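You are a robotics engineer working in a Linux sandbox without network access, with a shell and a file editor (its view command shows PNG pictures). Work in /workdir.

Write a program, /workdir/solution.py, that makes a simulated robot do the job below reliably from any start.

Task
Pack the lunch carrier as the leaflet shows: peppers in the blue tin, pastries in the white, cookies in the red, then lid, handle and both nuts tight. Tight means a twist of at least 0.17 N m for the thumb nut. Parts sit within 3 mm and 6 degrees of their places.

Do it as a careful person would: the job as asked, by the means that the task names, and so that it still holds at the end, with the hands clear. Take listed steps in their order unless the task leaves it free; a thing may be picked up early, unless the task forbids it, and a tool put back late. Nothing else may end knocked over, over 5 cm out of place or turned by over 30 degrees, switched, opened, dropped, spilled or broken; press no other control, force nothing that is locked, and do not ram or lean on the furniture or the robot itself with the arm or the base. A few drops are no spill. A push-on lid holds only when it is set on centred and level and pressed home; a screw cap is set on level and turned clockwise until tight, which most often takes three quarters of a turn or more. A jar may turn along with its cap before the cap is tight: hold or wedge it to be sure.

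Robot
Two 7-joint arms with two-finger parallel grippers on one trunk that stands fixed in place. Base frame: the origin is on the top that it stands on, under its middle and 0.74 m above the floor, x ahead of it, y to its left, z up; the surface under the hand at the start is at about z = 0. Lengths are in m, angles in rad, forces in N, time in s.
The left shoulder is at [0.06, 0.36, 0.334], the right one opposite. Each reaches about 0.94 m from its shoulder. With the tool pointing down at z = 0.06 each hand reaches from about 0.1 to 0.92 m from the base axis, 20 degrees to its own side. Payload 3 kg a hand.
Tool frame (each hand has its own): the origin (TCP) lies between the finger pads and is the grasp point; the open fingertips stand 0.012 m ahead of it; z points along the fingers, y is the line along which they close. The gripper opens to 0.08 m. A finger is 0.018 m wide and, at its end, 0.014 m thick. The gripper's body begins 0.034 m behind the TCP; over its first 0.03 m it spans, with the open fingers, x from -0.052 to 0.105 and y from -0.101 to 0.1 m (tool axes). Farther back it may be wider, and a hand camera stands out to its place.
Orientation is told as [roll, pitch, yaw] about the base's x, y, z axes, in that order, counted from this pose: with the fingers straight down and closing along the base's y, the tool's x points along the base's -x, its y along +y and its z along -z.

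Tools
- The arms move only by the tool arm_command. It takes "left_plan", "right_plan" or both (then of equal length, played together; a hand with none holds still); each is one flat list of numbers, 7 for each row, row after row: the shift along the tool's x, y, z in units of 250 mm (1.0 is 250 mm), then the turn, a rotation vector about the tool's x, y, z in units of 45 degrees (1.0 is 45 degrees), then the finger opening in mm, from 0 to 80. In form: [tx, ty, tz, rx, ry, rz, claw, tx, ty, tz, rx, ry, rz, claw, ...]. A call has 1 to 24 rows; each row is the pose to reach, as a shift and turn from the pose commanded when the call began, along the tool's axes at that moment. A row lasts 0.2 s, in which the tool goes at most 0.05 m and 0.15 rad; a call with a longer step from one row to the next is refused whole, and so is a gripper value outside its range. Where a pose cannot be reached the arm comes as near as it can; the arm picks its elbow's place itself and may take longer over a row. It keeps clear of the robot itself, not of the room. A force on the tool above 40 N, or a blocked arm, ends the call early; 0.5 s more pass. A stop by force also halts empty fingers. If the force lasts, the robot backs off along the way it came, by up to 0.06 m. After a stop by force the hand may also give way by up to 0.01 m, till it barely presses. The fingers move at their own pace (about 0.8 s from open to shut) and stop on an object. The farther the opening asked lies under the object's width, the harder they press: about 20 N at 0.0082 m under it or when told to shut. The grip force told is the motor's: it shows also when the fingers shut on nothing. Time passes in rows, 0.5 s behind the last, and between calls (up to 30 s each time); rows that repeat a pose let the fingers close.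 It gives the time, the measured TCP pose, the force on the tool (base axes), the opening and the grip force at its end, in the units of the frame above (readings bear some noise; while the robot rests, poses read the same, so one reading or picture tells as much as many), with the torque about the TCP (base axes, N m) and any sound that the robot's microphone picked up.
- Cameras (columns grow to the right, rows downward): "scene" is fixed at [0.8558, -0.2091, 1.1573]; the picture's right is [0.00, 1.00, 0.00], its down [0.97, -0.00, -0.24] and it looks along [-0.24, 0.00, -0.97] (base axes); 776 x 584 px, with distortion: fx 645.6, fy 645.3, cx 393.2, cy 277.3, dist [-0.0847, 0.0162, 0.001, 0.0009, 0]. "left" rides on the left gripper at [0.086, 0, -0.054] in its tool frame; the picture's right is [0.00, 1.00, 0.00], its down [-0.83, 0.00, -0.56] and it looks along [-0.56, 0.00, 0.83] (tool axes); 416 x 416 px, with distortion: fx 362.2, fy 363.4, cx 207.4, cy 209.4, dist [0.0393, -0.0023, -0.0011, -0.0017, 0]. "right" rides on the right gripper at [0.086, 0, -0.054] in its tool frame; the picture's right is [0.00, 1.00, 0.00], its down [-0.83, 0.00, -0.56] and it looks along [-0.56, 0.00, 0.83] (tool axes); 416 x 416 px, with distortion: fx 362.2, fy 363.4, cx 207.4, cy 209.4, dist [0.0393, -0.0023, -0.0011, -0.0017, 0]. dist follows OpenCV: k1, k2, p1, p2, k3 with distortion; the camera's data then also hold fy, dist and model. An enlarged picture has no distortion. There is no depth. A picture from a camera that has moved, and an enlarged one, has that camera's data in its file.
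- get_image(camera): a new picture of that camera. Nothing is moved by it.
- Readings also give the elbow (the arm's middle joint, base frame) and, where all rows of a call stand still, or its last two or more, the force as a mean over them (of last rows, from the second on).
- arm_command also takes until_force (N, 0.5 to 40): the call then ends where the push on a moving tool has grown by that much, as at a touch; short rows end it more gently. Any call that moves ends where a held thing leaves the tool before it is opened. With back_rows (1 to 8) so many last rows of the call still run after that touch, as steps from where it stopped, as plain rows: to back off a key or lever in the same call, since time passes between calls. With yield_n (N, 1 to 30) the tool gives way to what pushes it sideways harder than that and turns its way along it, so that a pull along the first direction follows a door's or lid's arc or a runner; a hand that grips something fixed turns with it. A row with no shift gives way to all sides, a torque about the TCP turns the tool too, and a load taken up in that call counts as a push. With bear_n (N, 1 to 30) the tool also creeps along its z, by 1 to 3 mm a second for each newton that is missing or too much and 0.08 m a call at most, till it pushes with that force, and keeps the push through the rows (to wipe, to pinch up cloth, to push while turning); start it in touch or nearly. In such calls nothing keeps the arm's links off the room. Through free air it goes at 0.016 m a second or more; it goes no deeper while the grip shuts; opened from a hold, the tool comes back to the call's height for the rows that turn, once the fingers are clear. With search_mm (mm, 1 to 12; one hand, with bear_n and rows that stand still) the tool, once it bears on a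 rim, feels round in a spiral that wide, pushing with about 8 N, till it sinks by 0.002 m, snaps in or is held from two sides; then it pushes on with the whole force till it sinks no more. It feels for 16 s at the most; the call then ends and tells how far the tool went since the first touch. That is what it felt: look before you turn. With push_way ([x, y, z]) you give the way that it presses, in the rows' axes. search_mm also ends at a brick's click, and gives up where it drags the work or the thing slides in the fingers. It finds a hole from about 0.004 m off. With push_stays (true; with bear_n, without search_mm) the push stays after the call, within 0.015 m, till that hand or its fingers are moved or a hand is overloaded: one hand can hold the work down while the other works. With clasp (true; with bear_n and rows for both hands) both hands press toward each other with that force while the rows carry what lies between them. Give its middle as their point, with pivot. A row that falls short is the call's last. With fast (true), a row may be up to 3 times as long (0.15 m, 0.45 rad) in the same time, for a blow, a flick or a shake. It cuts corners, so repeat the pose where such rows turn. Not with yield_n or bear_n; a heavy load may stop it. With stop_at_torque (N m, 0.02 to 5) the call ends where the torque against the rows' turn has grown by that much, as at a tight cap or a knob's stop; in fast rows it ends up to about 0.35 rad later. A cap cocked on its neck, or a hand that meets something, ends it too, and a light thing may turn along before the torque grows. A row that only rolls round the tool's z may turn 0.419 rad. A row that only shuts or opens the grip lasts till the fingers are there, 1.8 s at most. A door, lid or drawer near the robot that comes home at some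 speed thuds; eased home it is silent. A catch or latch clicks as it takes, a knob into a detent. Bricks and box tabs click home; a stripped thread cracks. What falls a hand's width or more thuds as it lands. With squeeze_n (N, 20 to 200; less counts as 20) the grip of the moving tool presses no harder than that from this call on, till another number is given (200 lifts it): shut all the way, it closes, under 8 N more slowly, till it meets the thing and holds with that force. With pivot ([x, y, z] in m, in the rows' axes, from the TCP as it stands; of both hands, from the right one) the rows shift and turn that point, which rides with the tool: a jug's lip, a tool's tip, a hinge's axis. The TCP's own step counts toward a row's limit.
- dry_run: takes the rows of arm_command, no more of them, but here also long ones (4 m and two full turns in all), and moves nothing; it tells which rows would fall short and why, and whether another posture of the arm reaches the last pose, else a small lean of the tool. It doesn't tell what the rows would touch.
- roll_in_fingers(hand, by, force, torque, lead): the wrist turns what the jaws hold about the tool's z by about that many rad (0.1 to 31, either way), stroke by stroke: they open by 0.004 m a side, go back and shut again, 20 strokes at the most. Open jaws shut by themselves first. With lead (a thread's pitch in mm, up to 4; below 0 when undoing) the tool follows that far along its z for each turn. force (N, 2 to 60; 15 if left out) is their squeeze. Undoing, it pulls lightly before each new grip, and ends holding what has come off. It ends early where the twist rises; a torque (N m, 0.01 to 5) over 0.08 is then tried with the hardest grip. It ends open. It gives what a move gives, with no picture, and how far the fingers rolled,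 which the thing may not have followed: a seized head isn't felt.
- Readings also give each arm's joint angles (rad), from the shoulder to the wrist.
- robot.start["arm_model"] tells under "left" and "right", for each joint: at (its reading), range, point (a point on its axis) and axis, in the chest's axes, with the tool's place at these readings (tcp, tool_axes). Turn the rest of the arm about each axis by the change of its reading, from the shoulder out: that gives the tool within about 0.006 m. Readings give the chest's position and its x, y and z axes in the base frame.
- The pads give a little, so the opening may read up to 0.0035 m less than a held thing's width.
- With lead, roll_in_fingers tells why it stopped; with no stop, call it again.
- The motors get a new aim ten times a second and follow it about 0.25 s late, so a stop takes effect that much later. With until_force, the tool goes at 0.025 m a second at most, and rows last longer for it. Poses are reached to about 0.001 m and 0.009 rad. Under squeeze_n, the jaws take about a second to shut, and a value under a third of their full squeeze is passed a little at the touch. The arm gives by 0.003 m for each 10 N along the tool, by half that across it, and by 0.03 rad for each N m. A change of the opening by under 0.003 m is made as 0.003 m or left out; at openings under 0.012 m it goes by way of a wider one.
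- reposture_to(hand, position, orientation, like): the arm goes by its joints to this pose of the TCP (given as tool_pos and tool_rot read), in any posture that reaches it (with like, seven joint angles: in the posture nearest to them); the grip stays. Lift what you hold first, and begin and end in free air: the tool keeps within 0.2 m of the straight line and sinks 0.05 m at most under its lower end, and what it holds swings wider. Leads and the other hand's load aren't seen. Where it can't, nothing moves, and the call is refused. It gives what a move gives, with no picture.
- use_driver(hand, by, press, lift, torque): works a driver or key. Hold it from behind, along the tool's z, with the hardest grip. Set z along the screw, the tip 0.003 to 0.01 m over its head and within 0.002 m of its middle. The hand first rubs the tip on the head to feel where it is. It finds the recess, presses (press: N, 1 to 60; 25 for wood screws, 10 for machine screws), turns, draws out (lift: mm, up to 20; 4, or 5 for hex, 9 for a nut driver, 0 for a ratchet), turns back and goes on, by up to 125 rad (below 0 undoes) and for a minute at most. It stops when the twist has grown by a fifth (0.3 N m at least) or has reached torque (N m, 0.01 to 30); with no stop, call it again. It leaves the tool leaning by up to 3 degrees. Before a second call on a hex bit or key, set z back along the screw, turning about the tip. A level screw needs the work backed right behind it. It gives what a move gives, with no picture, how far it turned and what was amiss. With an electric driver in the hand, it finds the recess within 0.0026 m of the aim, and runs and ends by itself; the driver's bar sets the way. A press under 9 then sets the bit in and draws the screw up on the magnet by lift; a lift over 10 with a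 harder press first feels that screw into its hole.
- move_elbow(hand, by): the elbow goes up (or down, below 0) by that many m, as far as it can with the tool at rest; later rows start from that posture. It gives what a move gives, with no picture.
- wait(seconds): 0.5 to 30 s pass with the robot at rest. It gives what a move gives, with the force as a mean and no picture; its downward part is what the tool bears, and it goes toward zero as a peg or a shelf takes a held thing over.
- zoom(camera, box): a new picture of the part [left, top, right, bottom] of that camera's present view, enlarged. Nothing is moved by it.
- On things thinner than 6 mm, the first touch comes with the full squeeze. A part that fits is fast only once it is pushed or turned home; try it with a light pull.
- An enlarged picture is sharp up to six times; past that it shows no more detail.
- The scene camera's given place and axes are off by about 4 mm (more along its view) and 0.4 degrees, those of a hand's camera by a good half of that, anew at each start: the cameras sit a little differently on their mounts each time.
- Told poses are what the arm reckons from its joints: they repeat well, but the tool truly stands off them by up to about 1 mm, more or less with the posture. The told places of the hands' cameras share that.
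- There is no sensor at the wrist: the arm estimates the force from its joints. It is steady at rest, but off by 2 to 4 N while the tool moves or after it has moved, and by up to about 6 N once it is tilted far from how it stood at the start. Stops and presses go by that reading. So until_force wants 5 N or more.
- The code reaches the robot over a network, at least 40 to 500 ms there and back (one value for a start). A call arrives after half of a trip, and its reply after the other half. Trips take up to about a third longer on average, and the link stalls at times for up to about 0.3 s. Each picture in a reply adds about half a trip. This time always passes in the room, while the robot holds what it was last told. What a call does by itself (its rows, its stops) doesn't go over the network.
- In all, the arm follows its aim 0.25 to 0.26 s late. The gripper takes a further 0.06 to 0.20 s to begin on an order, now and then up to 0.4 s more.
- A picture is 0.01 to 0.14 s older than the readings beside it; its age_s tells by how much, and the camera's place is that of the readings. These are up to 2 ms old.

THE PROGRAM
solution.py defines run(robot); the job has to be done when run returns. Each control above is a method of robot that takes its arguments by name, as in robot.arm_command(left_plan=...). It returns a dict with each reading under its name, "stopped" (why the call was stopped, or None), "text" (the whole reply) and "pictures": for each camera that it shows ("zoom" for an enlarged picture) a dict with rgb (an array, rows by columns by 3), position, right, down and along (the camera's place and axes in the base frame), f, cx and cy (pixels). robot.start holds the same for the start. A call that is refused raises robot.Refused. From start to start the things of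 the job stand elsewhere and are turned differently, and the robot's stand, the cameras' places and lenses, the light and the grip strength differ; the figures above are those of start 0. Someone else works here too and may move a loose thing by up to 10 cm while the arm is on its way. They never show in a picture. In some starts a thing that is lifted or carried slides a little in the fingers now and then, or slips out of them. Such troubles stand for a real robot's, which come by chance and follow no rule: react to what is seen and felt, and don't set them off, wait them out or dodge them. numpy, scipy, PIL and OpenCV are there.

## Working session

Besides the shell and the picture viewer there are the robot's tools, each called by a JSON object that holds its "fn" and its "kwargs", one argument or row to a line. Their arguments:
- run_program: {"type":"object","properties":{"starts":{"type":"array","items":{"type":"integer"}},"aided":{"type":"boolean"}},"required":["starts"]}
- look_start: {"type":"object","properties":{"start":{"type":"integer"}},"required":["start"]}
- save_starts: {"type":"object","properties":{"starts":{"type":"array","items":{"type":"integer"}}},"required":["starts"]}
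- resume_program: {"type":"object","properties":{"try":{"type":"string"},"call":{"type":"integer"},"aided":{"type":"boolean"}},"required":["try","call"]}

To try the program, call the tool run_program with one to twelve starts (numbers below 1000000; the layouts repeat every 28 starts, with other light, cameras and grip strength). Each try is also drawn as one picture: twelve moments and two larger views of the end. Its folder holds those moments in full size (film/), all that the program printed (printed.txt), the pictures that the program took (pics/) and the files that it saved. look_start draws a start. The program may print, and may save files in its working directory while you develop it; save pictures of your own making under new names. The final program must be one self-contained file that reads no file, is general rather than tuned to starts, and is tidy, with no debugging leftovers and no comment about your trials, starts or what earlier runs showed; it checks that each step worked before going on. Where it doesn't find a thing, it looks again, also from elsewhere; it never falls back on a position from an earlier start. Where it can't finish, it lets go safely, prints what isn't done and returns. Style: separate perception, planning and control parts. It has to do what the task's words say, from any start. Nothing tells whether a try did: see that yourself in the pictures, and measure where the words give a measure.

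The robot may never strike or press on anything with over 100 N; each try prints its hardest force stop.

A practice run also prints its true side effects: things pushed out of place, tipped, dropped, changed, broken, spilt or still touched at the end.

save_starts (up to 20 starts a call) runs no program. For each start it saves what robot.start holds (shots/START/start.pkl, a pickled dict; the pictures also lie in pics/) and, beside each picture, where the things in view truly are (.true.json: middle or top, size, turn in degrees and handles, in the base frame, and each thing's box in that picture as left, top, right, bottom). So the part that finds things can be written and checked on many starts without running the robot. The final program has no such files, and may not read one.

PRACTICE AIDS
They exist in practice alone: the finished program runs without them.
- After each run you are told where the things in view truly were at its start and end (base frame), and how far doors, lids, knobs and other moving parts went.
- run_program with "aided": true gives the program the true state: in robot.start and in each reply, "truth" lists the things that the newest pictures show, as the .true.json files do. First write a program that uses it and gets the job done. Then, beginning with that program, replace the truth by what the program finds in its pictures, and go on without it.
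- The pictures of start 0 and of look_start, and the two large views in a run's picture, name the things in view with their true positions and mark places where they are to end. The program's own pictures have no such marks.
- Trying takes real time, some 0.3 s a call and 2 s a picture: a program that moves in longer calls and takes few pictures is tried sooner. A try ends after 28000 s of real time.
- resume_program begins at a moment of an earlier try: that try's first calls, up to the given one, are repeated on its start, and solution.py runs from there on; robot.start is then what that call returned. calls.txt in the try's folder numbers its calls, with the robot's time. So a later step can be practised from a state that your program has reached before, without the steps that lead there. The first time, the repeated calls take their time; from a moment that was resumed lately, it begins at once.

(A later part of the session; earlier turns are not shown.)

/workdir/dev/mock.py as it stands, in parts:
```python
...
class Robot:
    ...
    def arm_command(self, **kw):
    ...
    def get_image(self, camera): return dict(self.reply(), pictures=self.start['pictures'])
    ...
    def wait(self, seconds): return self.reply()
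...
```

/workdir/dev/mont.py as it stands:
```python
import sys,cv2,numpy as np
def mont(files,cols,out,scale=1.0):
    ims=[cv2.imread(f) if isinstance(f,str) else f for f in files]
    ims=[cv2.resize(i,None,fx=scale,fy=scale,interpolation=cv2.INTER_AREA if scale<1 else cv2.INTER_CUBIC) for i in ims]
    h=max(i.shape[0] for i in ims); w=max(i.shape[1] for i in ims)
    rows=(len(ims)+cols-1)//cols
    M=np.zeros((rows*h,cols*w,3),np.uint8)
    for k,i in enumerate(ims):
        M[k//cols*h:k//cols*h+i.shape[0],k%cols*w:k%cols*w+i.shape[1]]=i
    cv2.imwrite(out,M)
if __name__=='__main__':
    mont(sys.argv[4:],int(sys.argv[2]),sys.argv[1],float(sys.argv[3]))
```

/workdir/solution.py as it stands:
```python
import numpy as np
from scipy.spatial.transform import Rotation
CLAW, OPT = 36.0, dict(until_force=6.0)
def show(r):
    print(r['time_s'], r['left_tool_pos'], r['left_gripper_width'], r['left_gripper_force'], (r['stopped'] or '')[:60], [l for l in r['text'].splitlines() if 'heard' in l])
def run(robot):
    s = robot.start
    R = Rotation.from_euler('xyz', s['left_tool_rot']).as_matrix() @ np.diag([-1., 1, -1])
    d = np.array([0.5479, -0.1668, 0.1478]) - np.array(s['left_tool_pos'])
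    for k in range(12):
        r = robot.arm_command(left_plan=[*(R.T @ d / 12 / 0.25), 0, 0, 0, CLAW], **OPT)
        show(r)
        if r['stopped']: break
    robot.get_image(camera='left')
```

{"fn": "resume_program", "kwargs": {
  "try": "runs/037_start107",
  "call": 274,
  "aided": true
}}

```text
start 107: the program ran to its end; ended at 537 s after 13 calls; force stops 0; side effects: hw lunch cookie0 is still touched; picture: runs/039_start107/film.png
truly, at the start (base frame, m): carrier frame middle [0.529, -0.185, 0.082], turned -2.0 degrees; blue food tin middle [0.614, -0.406, 0.036], turned 83.0 degrees; white food tin middle [0.611, -0.602, 0.03], turned 133.0 degrees; red food tin middle [0.407, -0.379, 0.026], turned 120.0 degrees; stuffed pepper middle [0.666, -0.024, 0.029], turned -122.0 degrees; stuffed pepper middle [0.655, 0.054, 0.029], turned 30.0 degrees; stuffed pepper middle [0.466, 0.284, 0.022], turned -96.0 degrees; stuffed pepper middle [0.547, 0.101, 0.029], turned 20.0 degrees; coiled pastry middle [0.555, -0.015, 0.019], turned 90.0 degrees; coiled pastry middle [0.388, 0.2, 0.019], turned 113.0 degrees; syrup cookie middle [0.488, -0.021, 0.019], turned -80.0 degrees; syrup cookie middle [0.478, 0.058, 0.019], turned 90.0 degrees; syrup cookie middle [0.478, 0.136, 0.019], turned 90.0 degrees; syrup cookie middle [0.526, 0.216, 0.019], turned 55.0 degrees; carrier lid middle [0.393, -0.59, 0.021], turned -12.0 degrees; carrier handle middle [0.416, 0.006, 0.03], turned 95.0 degrees
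truly, at the end (base frame, m): carrier frame middle [0.529, -0.185, 0.082], turned -2.0 degrees; blue food tin middle [0.529, -0.185, 0.032], turned 179.0 degrees; white food tin middle [0.529, -0.185, 0.076], turned 179.0 degrees; red food tin middle [0.529, -0.185, 0.11], turned -2.0 degrees; syrup cookie middle [0.552, -0.163, 0.141], turned -111.0 degrees; syrup cookie middle [0.478, 0.058, 0.019], turned 90.0 degrees; syrup cookie middle [0.478, 0.136, 0.019], turned 90.0 degrees; syrup cookie middle [0.526, 0.216, 0.019], turned 55.0 degrees; carrier handle middle [0.416, 0.006, 0.03], turned 94.0 degrees; thumb nut middle [0.613, 0.144, 0.014], turned 79.0 degrees; thumb nut middle [0.61, 0.269, 0.012], turned 171.0 degrees; food board middle [0.52, 0.1, 0.004], turned 90.0 degrees; tin board middle [0.528, -0.488, 0.004], turned 83.0 degrees; lunch carrier leaflet middle [0.22, 0.1, 0.133], turned 89.0 degrees
526.2 [0.5483, -0.1667, 0.1919] 0.0378 11.1  []
527.2 [0.5484, -0.1668, 0.1879] 0.0378 10.6  []
528.1 [0.5485, -0.1669, 0.1832] 0.0378 10.8  []
529.0 [0.5485, -0.1669, 0.1798] 0.0378 10.8  []
529.9 [0.5483, -0.1669, 0.1757] 0.0378 10.7  []
530.8 [0.5486, -0.1672, 0.1712] 0.0378 10.9  []
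531.7 [0.5478, -0.1668, 0.1672] 0.0378 10.4  []
532.6 [0.5478, -0.1669, 0.1635] 0.0378 11.1  []
533.5 [0.5479, -0.1669, 0.1593] 0.0378 10.6  []
534.5 [0.548, -0.1672, 0.1555] 0.0378 10.0  []
535.4 [0.5479, -0.1672, 0.1509] 0.0378 10.8  []
536.3 [0.5479, -0.1673, 0.1478] 0.0378 10.2  []
```

```bash
cd /workdir; python3 dev/mont.py v/m.png 2 1.0 runs/038_start107/pics/*left*.png runs/039_start107/pics/*left*.png; ls runs/038_start107/pics runs/038_start107/film; grep -n "^27[0-9]" runs/037_start107/truth.txt | cut -c1-900
```

```text
runs/038_start107/film:
00_0s.png
01_28s.png
02_87s.png
03_108s.png
04_128s.png
05_157s.png
06_201s.png
07_248s.png
08_302s.png
09_357s.png
10_464s.png
11_528s.png

runs/038_start107/pics:
310_left.json
310_left.png
312_left.json
312_left.png
100:271 left [('carrier frame', [0.529, -0.185, 0.082], -2.0, 0, [0.0, 0.165], {}), ('blue food tin', [0.529, -0.185, 0.032], 179.0, 0, [0.004, 0.06], {}), ('white food tin', [0.529, -0.185, 0.076], 179.0, 0, [0.054, 0.098], {}), ('red food tin', [0.529, -0.185, 0.11], -2.0, 0, [0.092, 0.128], {}), ('stuffed pepper', [0.553, -0.163, 0.031], -108.0, 0, [0.01, 0.051], {}), ('stuffed pepper', [0.505, -0.207, 0.031], 59.0, 0, [0.01, 0.051], {}), ('stuffed pepper', [0.551, -0.208, 0.031], 86.0, 0, [0.01, 0.051], {}), ('stuffed pepper', [0.507, -0.164, 0.031], 3.0, 0, [0.01, 0.051], {}), ('coiled pastry', [0.558, -0.185, 0.071], 29.0, 0, [0.06, 0.081], {}), ('coiled pastry', [0.502, -0.185, 0.071], 136.0, 0, [0.06, 0.081], {}), ('syrup cookie', [0.488, -0.021, 0.044], -80.0, 0, [0.033, 0.055], {}), ('syrup cookie', [0.478, 0.058, 0.019], 90.0, 0, [0.008, 0.03], {}), ('syrup cookie', [0.478, 0.
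101:273 right [('carrier frame', [0.529, -0.185, 0.082], -2.0, 0, [0.0, 0.165], {}), ('blue food tin', [0.529, -0.185, 0.032], 179.0, 0, [0.004, 0.06], {}), ('white food tin', [0.529, -0.185, 0.076], 179.0, 0, [0.054, 0.098], {}), ('red food tin', [0.529, -0.185, 0.11], -2.0, 0, [0.092, 0.128], {}), ('stuffed pepper', [0.553, -0.163, 0.031], -108.0, 0, [0.01, 0.051], {}), ('stuffed pepper', [0.505, -0.207, 0.031], 59.0, 0, [0.01, 0.051], {}), ('stuffed pepper', [0.551, -0.208, 0.031], 86.0, 0, [0.01, 0.051], {}), ('stuffed pepper', [0.507, -0.164, 0.031], 3.0, 0, [0.01, 0.051], {}), ('coiled pastry', [0.558, -0.185, 0.071], 29.0, 0, [0.06, 0.081], {}), ('coiled pastry', [0.502, -0.185, 0.071], 136.0, 0, [0.06, 0.081], {}), ('syrup cookie', [0.553, -0.163, 0.19], -111.0, 2, [0.178, 0.202], {}), ('syrup cookie', [0.478, 0.058, 0.019], 90.0, 0, [0.008, 0.03], {}), ('syrup cookie', [0.478, 0
102:274 left [('carrier frame', [0.529, -0.185, 0.082], -2.0, 0, [0.0, 0.165], {}), ('blue food tin', [0.529, -0.185, 0.032], 179.0, 0, [0.004, 0.06], {}), ('white food tin', [0.529, -0.185, 0.076], 179.0, 0, [0.054, 0.098], {}), ('red food tin', [0.529, -0.185, 0.11], -2.0, 0, [0.092, 0.128], {}), ('stuffed pepper', [0.553, -0.163, 0.031], -108.0, 0, [0.01, 0.051], {}), ('stuffed pepper', [0.505, -0.207, 0.031], 59.0, 0, [0.01, 0.051], {}), ('stuffed pepper', [0.551, -0.208, 0.031], 86.0, 0, [0.01, 0.051], {}), ('stuffed pepper', [0.507, -0.164, 0.031], 3.0, 0, [0.01, 0.051], {}), ('coiled pastry', [0.558, -0.185, 0.071], 29.0, 0, [0.06, 0.081], {}), ('coiled pastry', [0.502, -0.185, 0.071], 136.0, 0, [0.06, 0.081], {}), ('syrup cookie', [0.553, -0.163, 0.19], -111.0, 2, [0.178, 0.202], {}), ('syrup cookie', [0.478, 0.058, 0.019], 90.0, 0, [0.008, 0.03], {}), ('syrup cookie', [0.478, 0.
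103:277 right [('carrier frame', [0.529, -0.185, 0.082], -2.0, 0, [0.0, 0.165], {}), ('blue food tin', [0.529, -0.185, 0.032], 179.0, 0, [0.004, 0.06], {}), ('white food tin', [0.529, -0.185, 0.076], 179.0, 0, [0.054, 0.098], {}), ('red food tin', [0.529, -0.185, 0.11], -2.0, 0, [0.092, 0.128], {}), ('stuffed pepper', [0.553, -0.163, 0.031], -108.0, 0, [0.01, 0.051], {}), ('stuffed pepper', [0.505, -0.207, 0.031], 59.0, 0, [0.01, 0.051], {}), ('stuffed pepper', [0.551, -0.208, 0.031], 86.0, 0, [0.01, 0.051], {}), ('stuffed pepper', [0.507, -0.164, 0.031], 3.0, 0, [0.01, 0.051], {}), ('coiled pastry', [0.558, -0.185, 0.071], 29.0, 0, [0.06, 0.081], {}), ('coiled pastry', [0.502, -0.185, 0.071], 136.0, 0, [0.06, 0.081], {}), ('syrup cookie', [-14.1, 16.6, -60.729], -111.0, 1, [-60.741, -60.717], {}), ('syrup cookie', [0.478, 0.058, 0.019], 90.0, 0, [0.008, 0.03], {}), ('syrup cookie', [0.4
104:278 left [('carrier frame', [0.529, -0.185, 0.082], -2.0, 0, [0.0, 0.165], {}), ('blue food tin', [0.529, -0.185, 0.032], 179.0, 0, [0.004, 0.06], {}), ('white food tin', [0.529, -0.185, 0.076], 179.0, 0, [0.054, 0.098], {}), ('red food tin', [0.529, -0.185, 0.11], -2.0, 0, [0.092, 0.128], {}), ('stuffed pepper', [0.553, -0.163, 0.031], -108.0, 0, [0.01, 0.051], {}), ('stuffed pepper', [0.505, -0.207, 0.031], 59.0, 0, [0.01, 0.051], {}), ('stuffed pepper', [0.551, -0.208, 0.031], 86.0, 0, [0.01, 0.051], {}), ('stuffed pepper', [0.507, -0.164, 0.031], 3.0, 0, [0.01, 0.051], {}), ('coiled pastry', [0.558, -0.185, 0.071], 29.0, 0, [0.06, 0.081], {}), ('coiled pastry', [0.502, -0.185, 0.071], 136.0, 0, [0.06, 0.081], {}), ('syrup cookie', [-14.1, 16.6, -60.729], -111.0, 1, [-60.741, -60.717], {}), ('syrup cookie', [0.478, 0.058, 0.019], 90.0, 0, [0.008, 0.03], {}), ('syrup cookie', [0.47
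```

View /workdir/v/m.png

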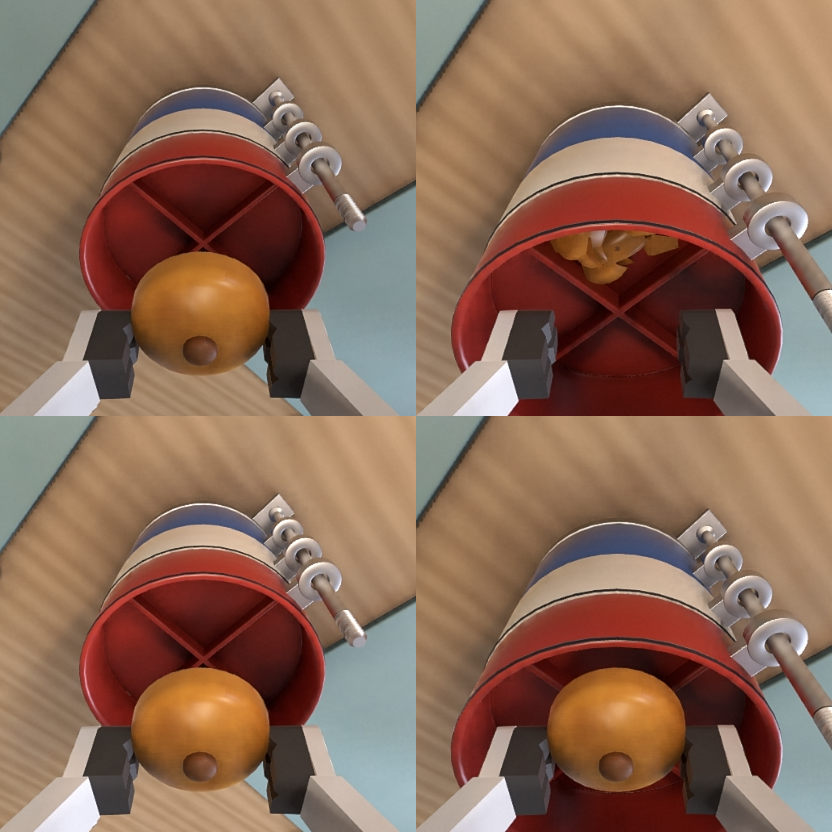

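```bash
cd /workdir; cat > dev/r1.py <<'EOF'
import numpy as np
from scipy.spatial.transform import Rotation
CLAW = 36.0
def show(r):
    print(r['time_s'], r['left_tool_pos'], r['left_gripper_width'], r['left_gripper_force'], (r['stopped'] or '')[:60], [l for l in r['text'].splitlines() if 'heard' in l])
def run(robot):
    s = robot.start
    R = Rotation.from_euler('xyz', s['left_tool_rot']).as_matrix() @ np.diag([-1., 1, -1])
    d = np.array([0.5479, -0.1668, 0.1478]) - np.array(s['left_tool_pos'])
    for k in range(40):
        sign = 1 - 2 * (k % 2)
        rows = [[*(R.T @ d * sign * share / 0.25), 0, 0, 0, CLAW] for share in (1/3, 2/3, 1)]
        r = robot.arm_command(left_plan=np.ravel(rows).tolist(), **(dict(until_force=8.0) if k % 4 == 2 else {}))
        if k % 5 == 0 or r['stopped'] or abs(r['left_gripper_width'] - 0.0378) > 0.00015: show(r)
        if r['stopped']: break
EOF
cp dev/r1.py solution.py
```

```text
(no output)
```

{"fn": "resume_program", "kwargs": {
  "try": "runs/037_start107",
  "call": 274,
  "aided": true
}}

```text
start 107: the program ran to its end; ended at 593 s after 40 calls; force stops 0; side effects: hw lunch cookie0 is still touched; picture: runs/040_start107/film.png
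truly, at the start (base frame, m): carrier frame middle [0.529, -0.185, 0.082], turned -2.0 degrees; blue food tin middle [0.614, -0.406, 0.036], turned 83.0 degrees; white food tin middle [0.611, -0.602, 0.03], turned 133.0 degrees; red food tin middle [0.407, -0.379, 0.026], turned 120.0 degrees; stuffed pepper middle [0.666, -0.024, 0.029], turned -122.0 degrees; stuffed pepper middle [0.655, 0.054, 0.029], turned 30.0 degrees; stuffed pepper middle [0.466, 0.284, 0.022], turned -96.0 degrees; stuffed pepper middle [0.547, 0.101, 0.029], turned 20.0 degrees; coiled pastry middle [0.555, -0.015, 0.019], turned 90.0 degrees; coiled pastry middle [0.388, 0.2, 0.019], turned 113.0 degrees; syrup cookie middle [0.488, -0.021, 0.019], turned -80.0 degrees; syrup cookie middle [0.478, 0.058, 0.019], turned 90.0 degrees; syrup cookie middle [0.478, 0.136, 0.019], turned 90.0 degrees; syrup cookie middle [0.526, 0.216, 0.019], turned 55.0 degrees; carrier lid middle [0.393, -0.59, 0.021], turned -12.0 degrees; carrier handle middle [0.416, 0.006, 0.03], turned 95.0 degrees
truly, at the end (base frame, m): carrier frame middle [0.529, -0.185, 0.082], turned -2.0 degrees; blue food tin middle [0.529, -0.185, 0.032], turned 179.0 degrees; white food tin middle [0.529, -0.185, 0.076], turned 179.0 degrees; red food tin middle [0.529, -0.185, 0.11], turned -2.0 degrees; syrup cookie middle [0.553, -0.162, 0.19], turned -111.0 degrees; syrup cookie middle [0.478, 0.058, 0.019], turned 90.0 degrees; syrup cookie middle [0.478, 0.136, 0.019], turned 90.0 degrees; syrup cookie middle [0.526, 0.216, 0.019], turned 55.0 degrees; carrier handle middle [0.416, 0.006, 0.03], turned 94.0 degrees; thumb nut middle [0.613, 0.144, 0.014], turned 79.0 degrees; thumb nut middle [0.61, 0.269,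 0.012], turned 171.0 degrees; food board middle [0.52, 0.1, 0.004], turned 90.0 degrees; tin board middle [0.528, -0.488, 0.004], turned 83.0 degrees; lunch carrier leaflet middle [0.22, 0.1, 0.133], turned 89.0 degrees
526.8 [0.548, -0.1676, 0.1475] 0.0378 11.1  []
534.8 [0.5483, -0.167, 0.1958] 0.0378 10.9  []
544.0 [0.5477, -0.1673, 0.1474] 0.0378 10.8  []
551.9 [0.5482, -0.1673, 0.1949] 0.0378 11.1  []
559.8 [0.548, -0.1672, 0.148] 0.0378 10.4  []
568.0 [0.5484, -0.1673, 0.1953] 0.0378 10.7  []
572.0 [0.5483, -0.1673, 0.196] 0.0376 10.7  []
573.3 [0.5481, -0.1673, 0.1471] 0.0376 10.9  []
574.6 [0.5483, -0.1662, 0.1957] 0.0376 11.0  []
577.3 [0.548, -0.1673, 0.1469] 0.0376 11.0  []
579.4 [0.5485, -0.167, 0.197] 0.0376 10.9  []
580.7 [0.5481, -0.1668, 0.1485] 0.0376 10.8  []
582.8 [0.5485, -0.1661, 0.1955] 0.0376 10.4  []
585.5 [0.5476, -0.1672, 0.1471] 0.0376 10.6  []
586.8 [0.5484, -0.1667, 0.1958] 0.0376 10.6  []
588.1 [0.5476, -0.1668, 0.1483] 0.0376 10.4  []
589.4 [0.5481, -0.167, 0.1959] 0.0376 10.6  []
592.0 [0.5477, -0.1667, 0.1477] 0.0376 10.1  []
593.3 [0.5485, -0.1663, 0.196] 0.0376 10.7  []
```

```bash
cd /workdir; grep -n "left the tool" runs/03[2-7]*/log.txt | grep -v "036_" | awk '{print}' | sed -E 's/F\[[^]]*\]//; s/stopped in row ([0-9]+).*left the tool; the commanded pose is now the measured one/row \1/' | cut -c1-190 | head -70
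```

```text
runs/033_start51/log.txt:239:[ 169  319.9]     arm {'left_plan': 2} l [623.2  43.   37.9] h-150.1  Tz-0.09 w46.9/1.4 row 1 
runs/033_start51/log.txt:455:[ 321  534.9]     arm {'left_plan': 2} l [415.6   6.2  68.7] h-85.4  Tz-0.25 w0.0/17.9 row 2 
runs/033_start51/log.txt:510:[ 348  604.2]     arm {'left_plan': 2} l [386.2   3.6  49.3] h-174.2  Tz-0.31 w49.3/0.1 row 2 
runs/034_start56/log.txt:346:[ 228  517.4]     arm {'left_plan': 1, 'squeeze_n': 20} l [561.7  51.3  28.9] h-120.2  Tz-0.06 w47.1/1.3 row 1 
runs/034_start56/log.txt:371:[ 245  546.5]     arm {'left_plan': 1, 'squeeze_n': 20} l [402.9 247.6  28.7] h-14.9  Tz0.07 w46.3/1.6 row 1 
runs/034_start57/log.txt:320:[ 222  426.5]     arm {'left_plan': 1, 'squeeze_n': 20} l [552.3 -21.1  29.1] h-104.9  Tz0.08 w46.2/1.5 row 1 
runs/034_start57/log.txt:366:[ 250  495.5]     arm {'left_plan': 1, 'squeeze_n': 20} l [639.  237.9  29.2] h-90.0  Tz0.12 w46.3/1.1 row 1 
runs/034_start57/log.txt:385:[ 262  523.3]     arm {'left_plan': 2} l [639.6 237.9  38.6] h-120.1  Tz-0.21 w46.9/1.4 row 1 
runs/034_start57/log.txt:421:[ 284  585.9]     arm {'left_plan': 1, 'squeeze_n': 20} l [641.6 235.5  29.1] h-150.2  Tz0.01 w46.5/1.0 row 1 
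runs/034_start57/log.txt:439:[ 295  622.5]     arm {'left_plan': 1, 'squeeze_n': 20} l [642.7 236.4  28.6] h179.9  Tz-0.03 w46.2/1.4 row 1 
runs/034_start57/log.txt:475:[ 317  686.5]     arm {'left_plan': 1, 'squeeze_n': 20} l [643.  237.3  28.9] h-120.1  Tz-0.03 w46.3/0.9 row 1 
runs/034_start58/log.txt:295:[ 206  422.8]     arm {'left_plan': 2} l [537.1 -22.9  32.2] h-134.8  Tz-0.25 w41.4/8.9 row 1 
runs/034_start58/log.txt:320:[ 223  450.4]     arm {'left_plan': 1, 'squeeze_n': 20} l [561.1  75.1  28.3] h0.0  Tz-0.13 w42.6/11.0 row 1 
runs/034_start59/log.txt:277:[ 182  340.9]     arm {'left_plan': 1, 'squeeze_n': 20} l [549.3 -38.   29.3] h-104.7  Tz0.25 w43.5/14.2 row 1 
runs/034_start60/log.txt:290:[ 200  429.9]     arm {'left_plan': 1, 'squeeze_n': 20} l [560.2  78.6  29.4] h29.9  Tz-0.04 w46.9/1.2 row 1 
runs/034_start61/log.txt:293:[ 204  370.0]     arm {'left_plan': 2} l [555.  -21.3  32.2] h-90.0  Tz-0.06 w46.5/0.7 row 1 
runs/034_start61/log.txt:321:[ 224  402.4]     arm {'right_plan': 1, 'squeeze_n': 20} r [542.9  86.3  29.6] h150.0  Tz-0.01 w45.6/2.1 row 1 
runs/034_start63/log.txt:50:[  32   82.7]     arm {'right_plan': 2} r [ 551.1 -370.4   84.4] h-89.8  Tz0.03 w0.0/31.6 row 2 
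runs/034_start63/log.txt:308:[ 212  387.5]     arm {'left_plan': 1, 'squeeze_n': 20} l [554.2 -21.5  28.9] h-90.0  Tz0.35 w43.7/2.8 row 1 
runs/034_start63/log.txt:336:[ 232  414.5]     arm {'left_plan': 1, 'squeeze_n': 20} l [550.1  70.   28.8] h-134.9  Tz0.2 w45.6/1.2 row 1 
runs/034_start63/log.txt:589:[ 412  673.2]     arm {'left_plan': 15} l [589.6 196.   75. ] h-115.6  Tz-0.01 w0.0/33.4 row 3 
runs/034_start64/log.txt:52:[  33   86.4]     arm {'right_plan': 12, 'left_plan': 12} l [452.1 359.7 361.5] h-29.4  Tz-0.11 w79.9/0.0 r [ 529.  -288.6  174.4] h-47.4 F[ 1.9 -0.1  0.1] Tz-0.0
runs/034_start64/log.txt:352:[ 235  470.7]     arm {'left_plan': 2} l [571.8  -4.7  38.5] h-150.0  Tz-0.09 w46.8/1.1 row 1 
runs/034_start64/log.txt:381:[ 255  498.6]     arm {'left_plan': 11} l [420.1 121.9 103.1] h-9.6  Tz-0.14 w46.8/0.1 row 4 
runs/034_start64/log.txt:440:[ 289  559.3]     arm {'right_plan': 2} r [502.8 146.7  53.3] h-29.9  Tz-0.14 w47.2/1.4 row 2 
runs/034_start64/log.txt:550:[ 367  687.3]     arm {'left_plan': 2} l [535.5  72.5  50. ] h-135.1  Tz-0.04 w36.2/0.1 row 2 
runs/034_start65/log.txt:253:[ 178  356.1]     arm {'left_plan': 1, 'squeeze_n': 20} l [561.5 148.6  28.9] h-29.9  Tz0.13 w46.2/1.7 row 1 
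runs/034_start66/log.txt:251:[ 180  371.4]     arm {'right_plan': 1, 'squeeze_n': 20} r [547.3 200.7  28.6] h149.8  Tz-0.08 w47.0/1.3 row 1 
runs/034_start67/log.txt:243:[ 169  368.1]     arm {'left_plan': 2} l [543.5 -27.4  32.2] h-135.2  Tz0.09 w46.7/1.8 row 1 
runs/034_start68/log.txt:52:[  33   88.5]     arm {'right_plan': 13, 'left_plan': 13} l [459.5 391.9 360.9] h-21.8  Tz-0.11 w80.2/0.1 r [ 506.4 -327.4  153. ] h-65.5 F[-0.9  1.  -0.4] Tz-0.0
runs/034_start68/log.txt:276:[ 183  362.8]     arm {'left_plan': 1, 'squeeze_n': 20} l [567.6 -29.3  28.6] h-30.0  Tz0.0 w46.7/1.5 row 1 
runs/034_start68/log.txt:301:[ 200  386.1]     arm {'left_plan': 1, 'squeeze_n': 20} l [498.8 151.1  28.8] h-75.0  Tz-0.04 w46.4/1.9 row 1 
runs/035_start69/log.txt:216:[ 146  295.7]     arm {'left_plan': 1, 'squeeze_n': 20} l [550.5 -19.7  29.3] h-134.9  Tz0.17 w46.4/1.4 row 1 
runs/035_start69/log.txt:242:[ 163  322.6]     arm {'left_plan': 1, 'squeeze_n': 20} l [553.7  92.8  29.1] h-14.9  Tz0.22 w46.4/1.3 row 1 
runs/035_start70/log.txt:262:[ 178  377.5]     arm {'left_plan': 1, 'squeeze_n': 20} l [563.2  -9.1  29.4] h-105.2  Tz0.33 w44.6/2.8 row 1 
runs/035_start70/log.txt:353:[ 242  488.4]     arm {'left_plan': 6} l [ 480.6 -116.   188.9] h-63.4  Tz0.15 w35.7/0.0 row 5
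runs/035_start70/log.txt:611:[ 402  780.4]     arm {'left_plan': 4} l [647.1 111.7  53.6] h-134.9  Tz0.12 w0.0/25.1 row 1 
runs/035_start71/log.txt:225:[ 154  352.8]     arm {'left_plan': 2} l [567.3 -20.   39. ] h-60.1  Tz0.05 w46.9/0.9 row 1 
runs/035_start71/log.txt:251:[ 171  385.1]     arm {'left_plan': 1, 'squeeze_n': 20} l [565.2  93.2  29. ] h-134.9  Tz0.39 w46.1/1.9 row 1 
runs/035_start73/log.txt:248:[ 168  371.9]     arm {'right_plan': 1, 'squeeze_n': 20} r [548.9  78.   28.3] h150.1  Tz0.11 w46.3/1.0 row 1 
runs/035_start76/log.txt:275:[ 175  347.3]     arm {'left_plan': 2} l [555.1 -28.7  40.4] h-75.0  Tz-0.22 w41.4/10.4 row 1 
runs/035_start76/log.txt:335:[ 205  409.6]     arm {'left_plan': 2} l [559.  -27.2  47.2] h-45.0  Tz-0.15 w46.5/0.1 row 2 
runs/035_start76/log.txt:395:[ 235  473.0]     arm {'left_plan': 1, 'squeeze_n': 20} l [549.9 -26.6  28.8] h-135.0  Tz0.04 w46.5/1.0 row 1 
runs/035_start76/log.txt:425:[ 256  510.4]     arm {'right_plan': 2} r [630.7 143.5  37.8] h164.7  Tz-0.09 w47.1/0.8 row 1 
runs/035_start81/log.txt:215:[ 145  283.5]     arm {'left_plan': 1, 'squeeze_n': 20} l [548.8 -44.5  30. ] h-74.9  Tz-0.08 w46.6/1.6 row 1 
runs/035_start81/log.txt:241:[ 162  309.9]     arm {'left_plan': 1, 'squeeze_n': 20} l [558.6  90.9  29.6] h-135.2  Tz-0.05 w46.2/1.3 row 1 
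runs/035_start82/log.txt:269:[ 181  389.2]     arm {'left_plan': 1, 'squeeze_n': 20} l [552.2 -20.   28.6] h-105.0  Tz0.17 w46.5/1.7 row 1 
runs/035_start82/log.txt:296:[ 199  427.0]     arm {'right_plan': 1, 'squeeze_n': 20} r [549.7  78.1  28.7] h150.2  Tz0.07 w46.8/1.4 row 1 
runs/035_start82/log.txt:328:[ 220  466.7]     arm {'right_plan': 4} r [ 494.6 -386.3   74. ] h-87.4  Tz-0.09 w0.0/28.5 row 1 
runs/035_start83/log.txt:255:[ 178  354.7]     arm {'left_plan': 1, 'squeeze_n': 20} l [560.4 -18.   29.1] h-29.7  Tz0.15 w46.2/1.9 row 1 
runs/035_start83/log.txt:281:[ 195  381.3]     arm {'left_plan': 1, 'squeeze_n': 20} l [551.4  68.8  29.3] h-120.0  Tz0.02 w46.2/1.7 row 1 
runs/035_start85/log.txt:325:[ 229  534.8]     arm {'left_plan': 1, 'squeeze_n': 20} l [553.1 -20.   28.9] h-105.1  Tz-0.03 w44.8/3.1 row 1 
runs/035_start85/log.txt:356:[ 248  583.9]     arm {'left_plan': 2} l [640.5 213.8  39.3] h-14.9  Tz-0.13 w47.0/1.2 row 1 
runs/035_start85/log.txt:373:[ 262  607.8]     arm {'right_plan': 1, 'squeeze_n': 20} r [631.5 144.1  28.5] h-180.0  Tz0.15 w45.8/1.7 row 1 
runs/035_start86/log.txt:320:[ 218  521.0]     arm {'left_plan': 1, 'squeeze_n': 20} l [561.7  75.   29.1] h-0.1  Tz-0.03 w47.1/0.8 row 1 
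runs/035_start93/log.txt:221:[ 151  342.3]     arm {'left_plan': 1, 'squeeze_n': 20} l [541.4 -54.4  29. ] h-165.1  Tz-0.01 w46.4/1.2 row 1 
runs/035_start93/log.txt:248:[ 169  374.6]     arm {'left_plan': 1, 'squeeze_n': 20} l [560.6 146.3  28.6] h-30.1  Tz0.01 w46.5/1.9 row 1 
runs/037_start100/log.txt:296:[ 201  381.6]     arm {'left_plan': 1, 'squeeze_n': 20} l [549.   -4.   28.3] h-105.1  Tz0.12 w43.6/4.0 row 1 
runs/037_start100/log.txt:329:[ 224  417.3]     arm {'right_plan': 1, 'squeeze_n': 20} r [549.4  77.4  29.3] h150.1  Tz0.1 w43.2/3.8 row 1 
runs/037_start103/log.txt:257:[ 176  345.6]     arm {'left_plan': 1, 'squeeze_n': 20} l [551.1 -21.3  28.8] h-120.1  Tz0.04 w39.1/13.2 row 1 
runs/037_start105/log.txt:266:[ 182  332.6]     arm {'left_plan': 1, 'squeeze_n': 20} l [545.7 -46.9  29.3] h-75.0  Tz0.17 w37.3/14.4 row 1 
runs/037_start105/log.txt:339:[ 230  441.2]     arm {'left_plan': 1, 'squeeze_n': 20} l [551.9  93.6  29. ] h-135.0  Tz0.2 w42.9/4.1 row 1 
runs/037_start105/log.txt:405:[ 267  508.8]     arm {'left_plan': 1, 'squeeze_n': 20} l [560.7  95.3  29.1] h-74.7  Tz0.23 w43.6/3.8 row 1 
runs/037_start106/log.txt:236:[ 162  293.1]     arm {'left_plan': 1, 'squeeze_n': 20} l [580.4 -27.4  28.9] h-120.1  Tz-0.02 w43.1/3.8 row 1 
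runs/037_start106/log.txt:267:[ 183  321.0]     arm {'left_plan': 1, 'squeeze_n': 20} l [574.9 104.7  28.3] h-14.9  Tz0.02 w43.1/3.7 row 1 
runs/037_start107/log.txt:241:[ 166  340.5]     arm {'left_plan': 1, 'squeeze_n': 20} l [548.8 -18.2  28.4] h-149.9  Tz0.1 w37.6/13.2 row 1 
runs/037_start107/log.txt:312:[ 204  415.6]     arm {'left_plan': 1, 'squeeze_n': 20} l [556.6 -20.5  28.3] h-120.2  Tz0.1 w43.5/0.1 row 1 
runs/037_start107/log.txt:343:[ 225  448.3]     arm {'left_plan': 1, 'squeeze_n': 20} l [394.5 197.2  28.6] h-30.2  Tz0.15 w43.2/3.3 row 1 
runs/037_start107/log.txt:413:[ 275  529.2]     arm {'left_plan': 4, 'until_force': 6.0} l [ 547.6 -167.6  151.8] h-136.8  Tz0.1 w35.2/0.5 row 4
runs/037_start108/log.txt:367:[ 249  500.2]     arm {'left_plan': 2} l [533.7 125.7  42.6] h-104.9  Tz-0.16 w43.8/3.0 row 2 
```

```bash
cd /workdir; sed -n 348,366p runs/035_start70/log.txt | cut -c1-260; sed -n 547,551p runs/034_start64/log.txt | cut -c1-260; cat > dev/r1.py <<'EOF'
import numpy as np
from scipy.spatial.transform import Rotation
CLAW = 36.0
def show(r):
    print(r['time_s'], r['left_tool_pos'], r['left_gripper_width'], r['left_gripper_force'], (r['stopped'] or '')[:60], [l for l in r['text'].splitlines() if 'heard' in l])
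def run(robot):
    s = robot.start
    R = Rotation.from_euler('xyz', s['left_tool_rot']).as_matrix() @ np.diag([-1., 1, -1])
    d = np.array([0.5479, -0.1668, 0.124]) - np.array(s['left_tool_pos'])
    rows = [[*(R.T @ d * share / 0.25), 0, 0, 0, CLAW] for share in (0.25, 0.5, 0.75, 1, *[0.95, 1] * 9)]
    show(robot.arm_command(left_plan=np.ravel(rows).tolist()))
    robot.get_image(camera='left')
EOF
cp dev/r1.py solution.py
```

```text
[ 238  483.6]     arm {'left_plan': 3, 'until_force': 6.0} l [464.  -26.3  24. ] h-74.8 F[-0.2  1.7  0.2] Tz0.22 w52.3/0.0  
[ 239  485.0]     arm {'left_plan': 1, 'squeeze_n': 20} l [463.9 -26.3  24.5] h-74.8 F[-1.6  0.6  0. ] Tz0.18 w38.1/9.8  
[ 240  486.1]     arm {'left_plan': 2} l [463.5 -26.4  49.3] h-74.9 F[-0.9  2.8 -1. ] Tz-0.07 w38.1/9.5  
[ 241  486.1]  fit055 holds | cookie p=[461.94 -19.81  33.95] yaw=-75.1 tilt=2.8 q=0.67 d=[ 0.25 -0.14  1.14] r=[ 2.65  0.83 -0.  ] slips [[-0.8, -0.2, -0.3]] paint 1.00 cpu 0.1
[ 241  486.1] pick -> True cpu 0.5
[ 242  488.4]     arm {'left_plan': 6} l [ 480.6 -116.   188.9] h-63.4 F[-0.3  1.5  0.7] Tz0.15 w35.7/0.0 stopped in row 5 (left hand): the held thing left the tool; the commanded pose is now the measured one heard: thud stopped in row 5 (left hand): the held 
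[ 243  488.4]  fit056 holds | cookie p=[ 476.06 -106.88  173.2 ] yaw=-63.6 tilt=0.8 q=0.33 d=[-1.83  3.57 -0.19] r=[-1.28  0.06 -0.02] slips [[0.5, -0.8, 0.0]] paint 0.00 cpu 0.1
[ 243  488.4] MISHAP in fill the cookie is not in the fingers
[ 243  488.4] take_stock
[ 244  489.9]     arm {'left_plan': 1} l [ 480.4 -115.9  195.1] h-63.5 F[-1.   2.2 -0.6] Tz0.09 w35.7/0.0  
[ 245  489.9]  fit057 holds | cookie p=[ 477.06 -109.06  186.29] yaw=-63.7 tilt=1.7 q=0.36 d=[-0.9   1.58  6.71] r=[-2.76 -1.13 -0.  ] slips [[0.5, -0.2, -1.5]] paint 0.00 cpu 0.1
[ 246  491.9]     arm {'left_plan': 1} l [ 480.3 -115.9  194.9] h-63.5 F[-1.   2.2 -0.7] Tz0.1 w39.6/0.1  
[ 247  492.9]     arm {'left_plan': 1} l [ 480.2 -115.3  216.7] h-63.5 F[-0.1  2.  -2. ] Tz0.2 w39.6/0.0  
[ 247  492.9] survey
[ 248  495.9]     arm {'left_plan': 10, 'right_plan': 10} l [398.4 149.2 462. ] h0.2 F[-1.   1.  -0.5] Tz0.11 w39.6/0.1 r [ 306.7 -419.   486. ] h-0.3 F[ 0.6 -3.3  0.1] Tz0.01 w21.1/0.0  
[ 249  497.1]     elbow right [-0.58 -0.84  0.24  2.34  0.09  1.82 -0.42]  
[ 252  500.6]     arm {'left_plan': 6, 'right_plan': 6} l [560.6 249.7 357.1] h0.2 F[-0.2  1.6 -0.5] Tz0.23 w39.6/0.1 r [ 520.9 -280.1  426.8] h0.0 F[ 0.5 -3.7 -0.7] Tz-0.19 w21.1/0.1  
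[ 255  504.1]     arm {'left_plan': 6, 'right_plan': 6} l [560.   29.5 356.7] h0.0 F[-0.5  2.6 -0.6] Tz0.38 w39.6/0.1 r [ 541.1 -517.9  427.9] h0.1 F[ 0.1 -6.4 -1.5] Tz-0.15 w21.1/0.1  
[ 257  504.1] survey -> 
[ 364  681.7]  fit070 pick | cookie p=[539.7   76.68   8.  ] yaw=-135.0 tilt=0.0 q=0.87 d=[ 0.74  2.52 -0.  ] r=[-0.  0. -0.] slips [[-0.0, -0.0, 0.5]] 
[ 365  684.6]     arm {'left_plan': 3, 'until_force': 6.0} l [536.2  72.7  24.9] h-135.2 F[-0.1  0.2 -0.8] Tz0.1 w52.9/0.1  
[ 366  685.8]     arm {'left_plan': 1, 'squeeze_n': 20} l [536.   72.4  24.9] h-135.0 F[-0.4 -1.4 -1.4] Tz-0.01 w38.0/5.4  
[ 367  687.3]     arm {'left_plan': 2} l [535.5  72.5  50. ] h-135.1 F[ 0.5 -2.6 -2.2] Tz-0.04 w36.2/0.1 stopped in row 2 (left hand): the held thing left the tool; the commanded pose is now the measured one 
[ 368  688.1]     arm {'left_plan': 1} l [535.5  72.5  49.9] h-135.1 F[ 0.5 -2.6 -2.3] Tz-0.03 w36.2/0.0  
```

{"fn": "resume_program", "kwargs": {
  "try": "runs/037_start107",
  "call": 274,
  "aided": true
}}

```text
start 107: the program ran to its end; ended at 531 s after 2 calls; force stops 0; side effects: hw lunch cookie0 is still touched; picture: runs/041_start107/film.png
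truly, at the start (base frame, m): carrier frame middle [0.529, -0.185, 0.082], turned -2.0 degrees; blue food tin middle [0.614, -0.406, 0.036], turned 83.0 degrees; white food tin middle [0.611, -0.602, 0.03], turned 133.0 degrees; red food tin middle [0.407, -0.379, 0.026], turned 120.0 degrees; stuffed pepper middle [0.666, -0.024, 0.029], turned -122.0 degrees; stuffed pepper middle [0.655, 0.054, 0.029], turned 30.0 degrees; stuffed pepper middle [0.466, 0.284, 0.022], turned -96.0 degrees; stuffed pepper middle [0.547, 0.101, 0.029], turned 20.0 degrees; coiled pastry middle [0.555, -0.015, 0.019], turned 90.0 degrees; coiled pastry middle [0.388, 0.2, 0.019], turned 113.0 degrees; syrup cookie middle [0.488, -0.021, 0.019], turned -80.0 degrees; syrup cookie middle [0.478, 0.058, 0.019], turned 90.0 degrees; syrup cookie middle [0.478, 0.136, 0.019], turned 90.0 degrees; syrup cookie middle [0.526, 0.216, 0.019], turned 55.0 degrees; carrier lid middle [0.393, -0.59, 0.021], turned -12.0 degrees; carrier handle middle [0.416, 0.006, 0.03], turned 95.0 degrees
truly, at the end (base frame, m): carrier frame middle [0.529, -0.185, 0.082], turned -2.0 degrees; blue food tin middle [0.529, -0.185, 0.032], turned 179.0 degrees; white food tin middle [0.529, -0.185, 0.076], turned 179.0 degrees; red food tin middle [0.529, -0.185, 0.11], turned -2.0 degrees; syrup cookie middle [0.552, -0.164, 0.117], turned -111.0 degrees; syrup cookie middle [0.478, 0.058, 0.019], turned 90.0 degrees; syrup cookie middle [0.478, 0.136, 0.019], turned 90.0 degrees; syrup cookie middle [0.526, 0.216, 0.019], turned 55.0 degrees; carrier handle middle [0.416, 0.006, 0.03], turned 94.0 degrees; thumb nut middle [0.613, 0.144, 0.014], turned 79.0 degrees; thumb nut middle [0.61, 0.269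, 0.012], turned 171.0 degrees; food board middle [0.52, 0.1, 0.004], turned 90.0 degrees; tin board middle [0.528, -0.488, 0.004], turned 83.0 degrees; lunch carrier leaflet middle [0.22, 0.1, 0.133], turned 89.0 degrees
530.5 [0.5479, -0.1678, 0.1235] 0.0378 11.0  []
```

```bash
cd /workdir; cat /tmp/gf.py; python3 - <<'EOF'
import re,glob
for d in sorted(glob.glob('runs/03[457]_start*')):
    out=[];kind=None;strength=[]
    for l in open(d+'/log.txt'):
        m=re.search(r'\] pick (\w+( tin)?) $',l)
        if m: kind=m.group(1)
        if "'squeeze_n': 20}" in l and kind=='cookie' and "_plan': 1," in l:
            m=re.search(r' ([lr]) \[.* w([\d.]+)/([\d.]+)',l); out.append(f'{m.group(1)}{m.group(2)}/{m.group(3)}')
        if "'squeeze_n': 200}" in l:
            m=re.search(r' ([lr]) \[.* w([\d.]+)/([\d.]+)',l); strength.append(float(m.group(3)))
    print(d[5:], max(strength), ' '.join(out))
EOF
```

```text
import re,glob,collections
R=collections.defaultdict(list)
for d in sorted(glob.glob('runs/03[2-5]_*')):
    L=open(d+'/log.txt').read().splitlines(); kind=None
    for i,l in enumerate(L):
        m=re.search(r'\] pick (\w+)',l)
        if m and '->' not in l: kind=m[1]
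        if "'squeeze_n': 20}" in l and "'squeeze_n': 20}" not in L[i+1]:
            n=1+("'squeeze_n': 20}" in L[i-1])+("'squeeze_n': 20}" in L[i-2])
            w,f=map(float,re.search(r' w([\d.]+)/([\d.]+)',l).groups())
            seq=[]; bad=''
            for x in L[i+1:i+16]:
                if 'MISHAP' in x: bad='LOST' if 'not in the fingers' in x or 'not held' in x else 'other'; break
                if '] confirm' in x or 'set_down' in x: break
                g=re.search(r' w([\d.]+)/([\d.]+)',x)
                if g: seq.append(float(g[2]))
            R[kind].append((f,w,n,bad,max(seq[:4]+[0]),d[5:]))
for k,v in R.items():
    v.sort(); print(k,len(v)); print(' '.join(f"{f}{'*'*(n-1)}{'!' if bad=='LOST' else ''}" for f,w,n,bad,mx,d in v)); print('  max later', sorted(x[4] for x in v)[-8:], 'low', [(x[1],x[0],x[5]) for x in v[:6]])
034_start56 36.4 l38.0/9.0 l37.7/8.1 l38.0/11.9 l38.2/12.1
034_start57 40.3 l38.0/15.7 l38.1/16.9 l37.8/10.3 l37.6/12.6
034_start58 21.3 l38.6/5.5 l38.4/5.2 l38.4/6.2 l38.6/5.7
034_start59 23.4 l38.2/6.3 l38.6/8.9 l38.4/6.1 l38.6/6.4 l38.6/7.8 r38.7/6.9 l38.6/7.9 l38.4/7.5 l38.6/8.2
034_start60 27.3 l38.4/6.4 l38.4/7.7 l38.4/7.1 l38.4/8.4
034_start61 24.5 l38.4/9.1 l38.4/8.3 l38.4/8.3 l38.4/8.4
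034_start63 43.4 l38.2/10.7 l38.2/10.9 l38.2/13.1 l38.2/13.8
034_start64 20.4 l37.8/5.5 l38.0/7.3 l38.0/5.4 l37.8/6.9 l37.8/5.6
034_start65 41.4 
034_start66 39.1 l37.7/6.6 l38.3/9.9 l38.0/6.9 l38.0/9.4
034_start67 20.5 l38.4/6.1 l38.0/5.6 l38.4/7.8 l38.8/7.0
034_start68 37.3 l38.0/12.9 l38.4/12.4 l38.0/12.3 l38.0/11.5
035_start69 24.3 l37.9/8.7 l38.2/8.4 l38.5/10.6 l38.2/9.3
035_start70 33.6 l38.1/9.8 l36.1/1.7 l38.4/11.1 l38.2/5.6 l38.6/9.7 l38.0/9.3
035_start71 45.5 l37.9/13.1 l37.7/12.7 l37.9/17.1 l37.6/12.3
035_start73 39.2 l38.2/16.0 l38.5/15.8 l37.7/15.1 l38.0/16.3
035_start76 24.5 l38.4/4.5 l38.4/7.9 l38.2/6.2 l38.0/6.0
035_start78 37.0 
035_start81 25.4 l38.1/8.7 l38.1/10.8 l38.5/10.8 l38.5/9.1
035_start82 37.7 l38.1/13.1 l38.4/12.2 l38.4/12.1 l38.4/10.4
035_start83 35.7 l37.8/14.8 l37.6/10.9 l38.0/11.8 l37.6/10.8
035_start85 30.3 l38.4/10.7 l38.0/10.6 l38.2/8.5 l38.4/11.1
035_start86 44.5 l37.8/11.4 l37.8/8.8 l37.8/11.2 l37.8/10.5
035_start93 41.4 l37.8/10.3 l37.8/9.6 l38.2/16.4 l38.0/12.8
037_start100 44.3 l37.8/12.7 l37.6/16.0 l37.8/12.2 l37.8/16.4
037_start102 34.3 
037_start103 26.6 l38.4/10.9 l38.0/9.0 l38.3/9.9 l37.9/7.2
037_start105 44.5 l38.0/15.2 l37.6/13.0 l38.0/13.2 l38.0/13.0 l37.6/14.5
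037_start106 34.4 l38.6/9.8 l38.1/9.3 l38.1/6.5 l38.1/7.1
037_start107 35.4 l37.8/10.7 l37.9/12.9 l37.9/13.7 l37.9/13.7
037_start108 42.5 l38.3/10.5 l38.3/10.6 l38.6/12.5 l38.6/12.2
037_start112 37.3 l38.0/9.3 l37.7/8.3 l38.0/8.8 l38.5/9.1
037_start87 43.9 
037_start90 33.5 l37.7/11.4 l38.0/11.8 l38.4/15.2 l38.4/15.2
037_start95 37.4 l38.1/9.4 l38.1/8.5 l38.1/9.5 l38.1/8.4
037_start98 37.4 l38.0/11.2 l37.8/11.4 l38.2/14.4 l37.8/14.6
```

```bash
cd /workdir; cat > dev/r1.py <<'EOF'
import numpy as np
from scipy.spatial.transform import Rotation
CLAW, OPT = 36.0, dict(until_force=6.0)
def show(r):
    print(r['time_s'], r['left_tool_pos'], r['left_gripper_width'], r['left_gripper_force'], (r['stopped'] or '')[:60], [l for l in r['text'].splitlines() if 'heard' in l])
def run(robot):
    s = robot.start
    R = Rotation.from_euler('xyz', s['left_tool_rot']).as_matrix() @ np.diag([-1., 1, -1])
    d = np.array([0.5479, -0.1668, 0.1478]) - np.array(s['left_tool_pos'])
    mid = d * (1, 1, 0)
    show(robot.wait(seconds=3))
    rows = [[*(R.T @ p / 0.25), 0, 0, 0, CLAW] for p in (mid, mid + (d - mid) / 3, mid + (d - mid) * 2 / 3, d)]
    show(robot.arm_command(left_plan=np.ravel(rows).tolist(), **OPT))
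EOF
cp dev/r1.py solution.py
```

```text
(no output)
```

{"fn": "resume_program", "kwargs": {
  "try": "runs/037_start107",
  "call": 274,
  "aided": true
}}

```text
start 107: the program ran to its end; ended at 532 s after 2 calls; force stops 0; side effects: hw lunch cookie0 is still touched; picture: runs/042_start107/film.png
truly, at the start (base frame, m): carrier frame middle [0.529, -0.185, 0.082], turned -2.0 degrees; blue food tin middle [0.614, -0.406, 0.036], turned 83.0 degrees; white food tin middle [0.611, -0.602, 0.03], turned 133.0 degrees; red food tin middle [0.407, -0.379, 0.026], turned 120.0 degrees; stuffed pepper middle [0.666, -0.024, 0.029], turned -122.0 degrees; stuffed pepper middle [0.655, 0.054, 0.029], turned 30.0 degrees; stuffed pepper middle [0.466, 0.284, 0.022], turned -96.0 degrees; stuffed pepper middle [0.547, 0.101, 0.029], turned 20.0 degrees; coiled pastry middle [0.555, -0.015, 0.019], turned 90.0 degrees; coiled pastry middle [0.388, 0.2, 0.019], turned 113.0 degrees; syrup cookie middle [0.488, -0.021, 0.019], turned -80.0 degrees; syrup cookie middle [0.478, 0.058, 0.019], turned 90.0 degrees; syrup cookie middle [0.478, 0.136, 0.019], turned 90.0 degrees; syrup cookie middle [0.526, 0.216, 0.019], turned 55.0 degrees; carrier lid middle [0.393, -0.59, 0.021], turned -12.0 degrees; carrier handle middle [0.416, 0.006, 0.03], turned 95.0 degrees
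truly, at the end (base frame, m): carrier frame middle [0.529, -0.185, 0.082], turned -2.0 degrees; blue food tin middle [0.529, -0.185, 0.032], turned 179.0 degrees; white food tin middle [0.529, -0.185, 0.076], turned 179.0 degrees; red food tin middle [0.529, -0.185, 0.11], turned -2.0 degrees; syrup cookie middle [0.552, -0.164, 0.141], turned -111.0 degrees; syrup cookie middle [0.478, 0.058, 0.019], turned 90.0 degrees; syrup cookie middle [0.478, 0.136, 0.019], turned 90.0 degrees; syrup cookie middle [0.526, 0.216, 0.019], turned 55.0 degrees; carrier handle middle [0.416, 0.006, 0.03], turned 94.0 degrees; thumb nut middle [0.613, 0.144, 0.014], turned 79.0 degrees; thumb nut middle [0.61, 0.269, 0.012], turned 171.0 degrees; food board middle [0.52, 0.1, 0.004], turned 90.0 degrees; tin board middle [0.528, -0.488, 0.004], turned 83.0 degrees; lunch carrier leaflet middle [0.22, 0.1, 0.133], turned 89.0 degrees
529.0 [0.5483, -0.1665, 0.1959] 0.0378 11.1  []
531.9 [0.5479, -0.1674, 0.1474] 0.0378 10.3  []
```

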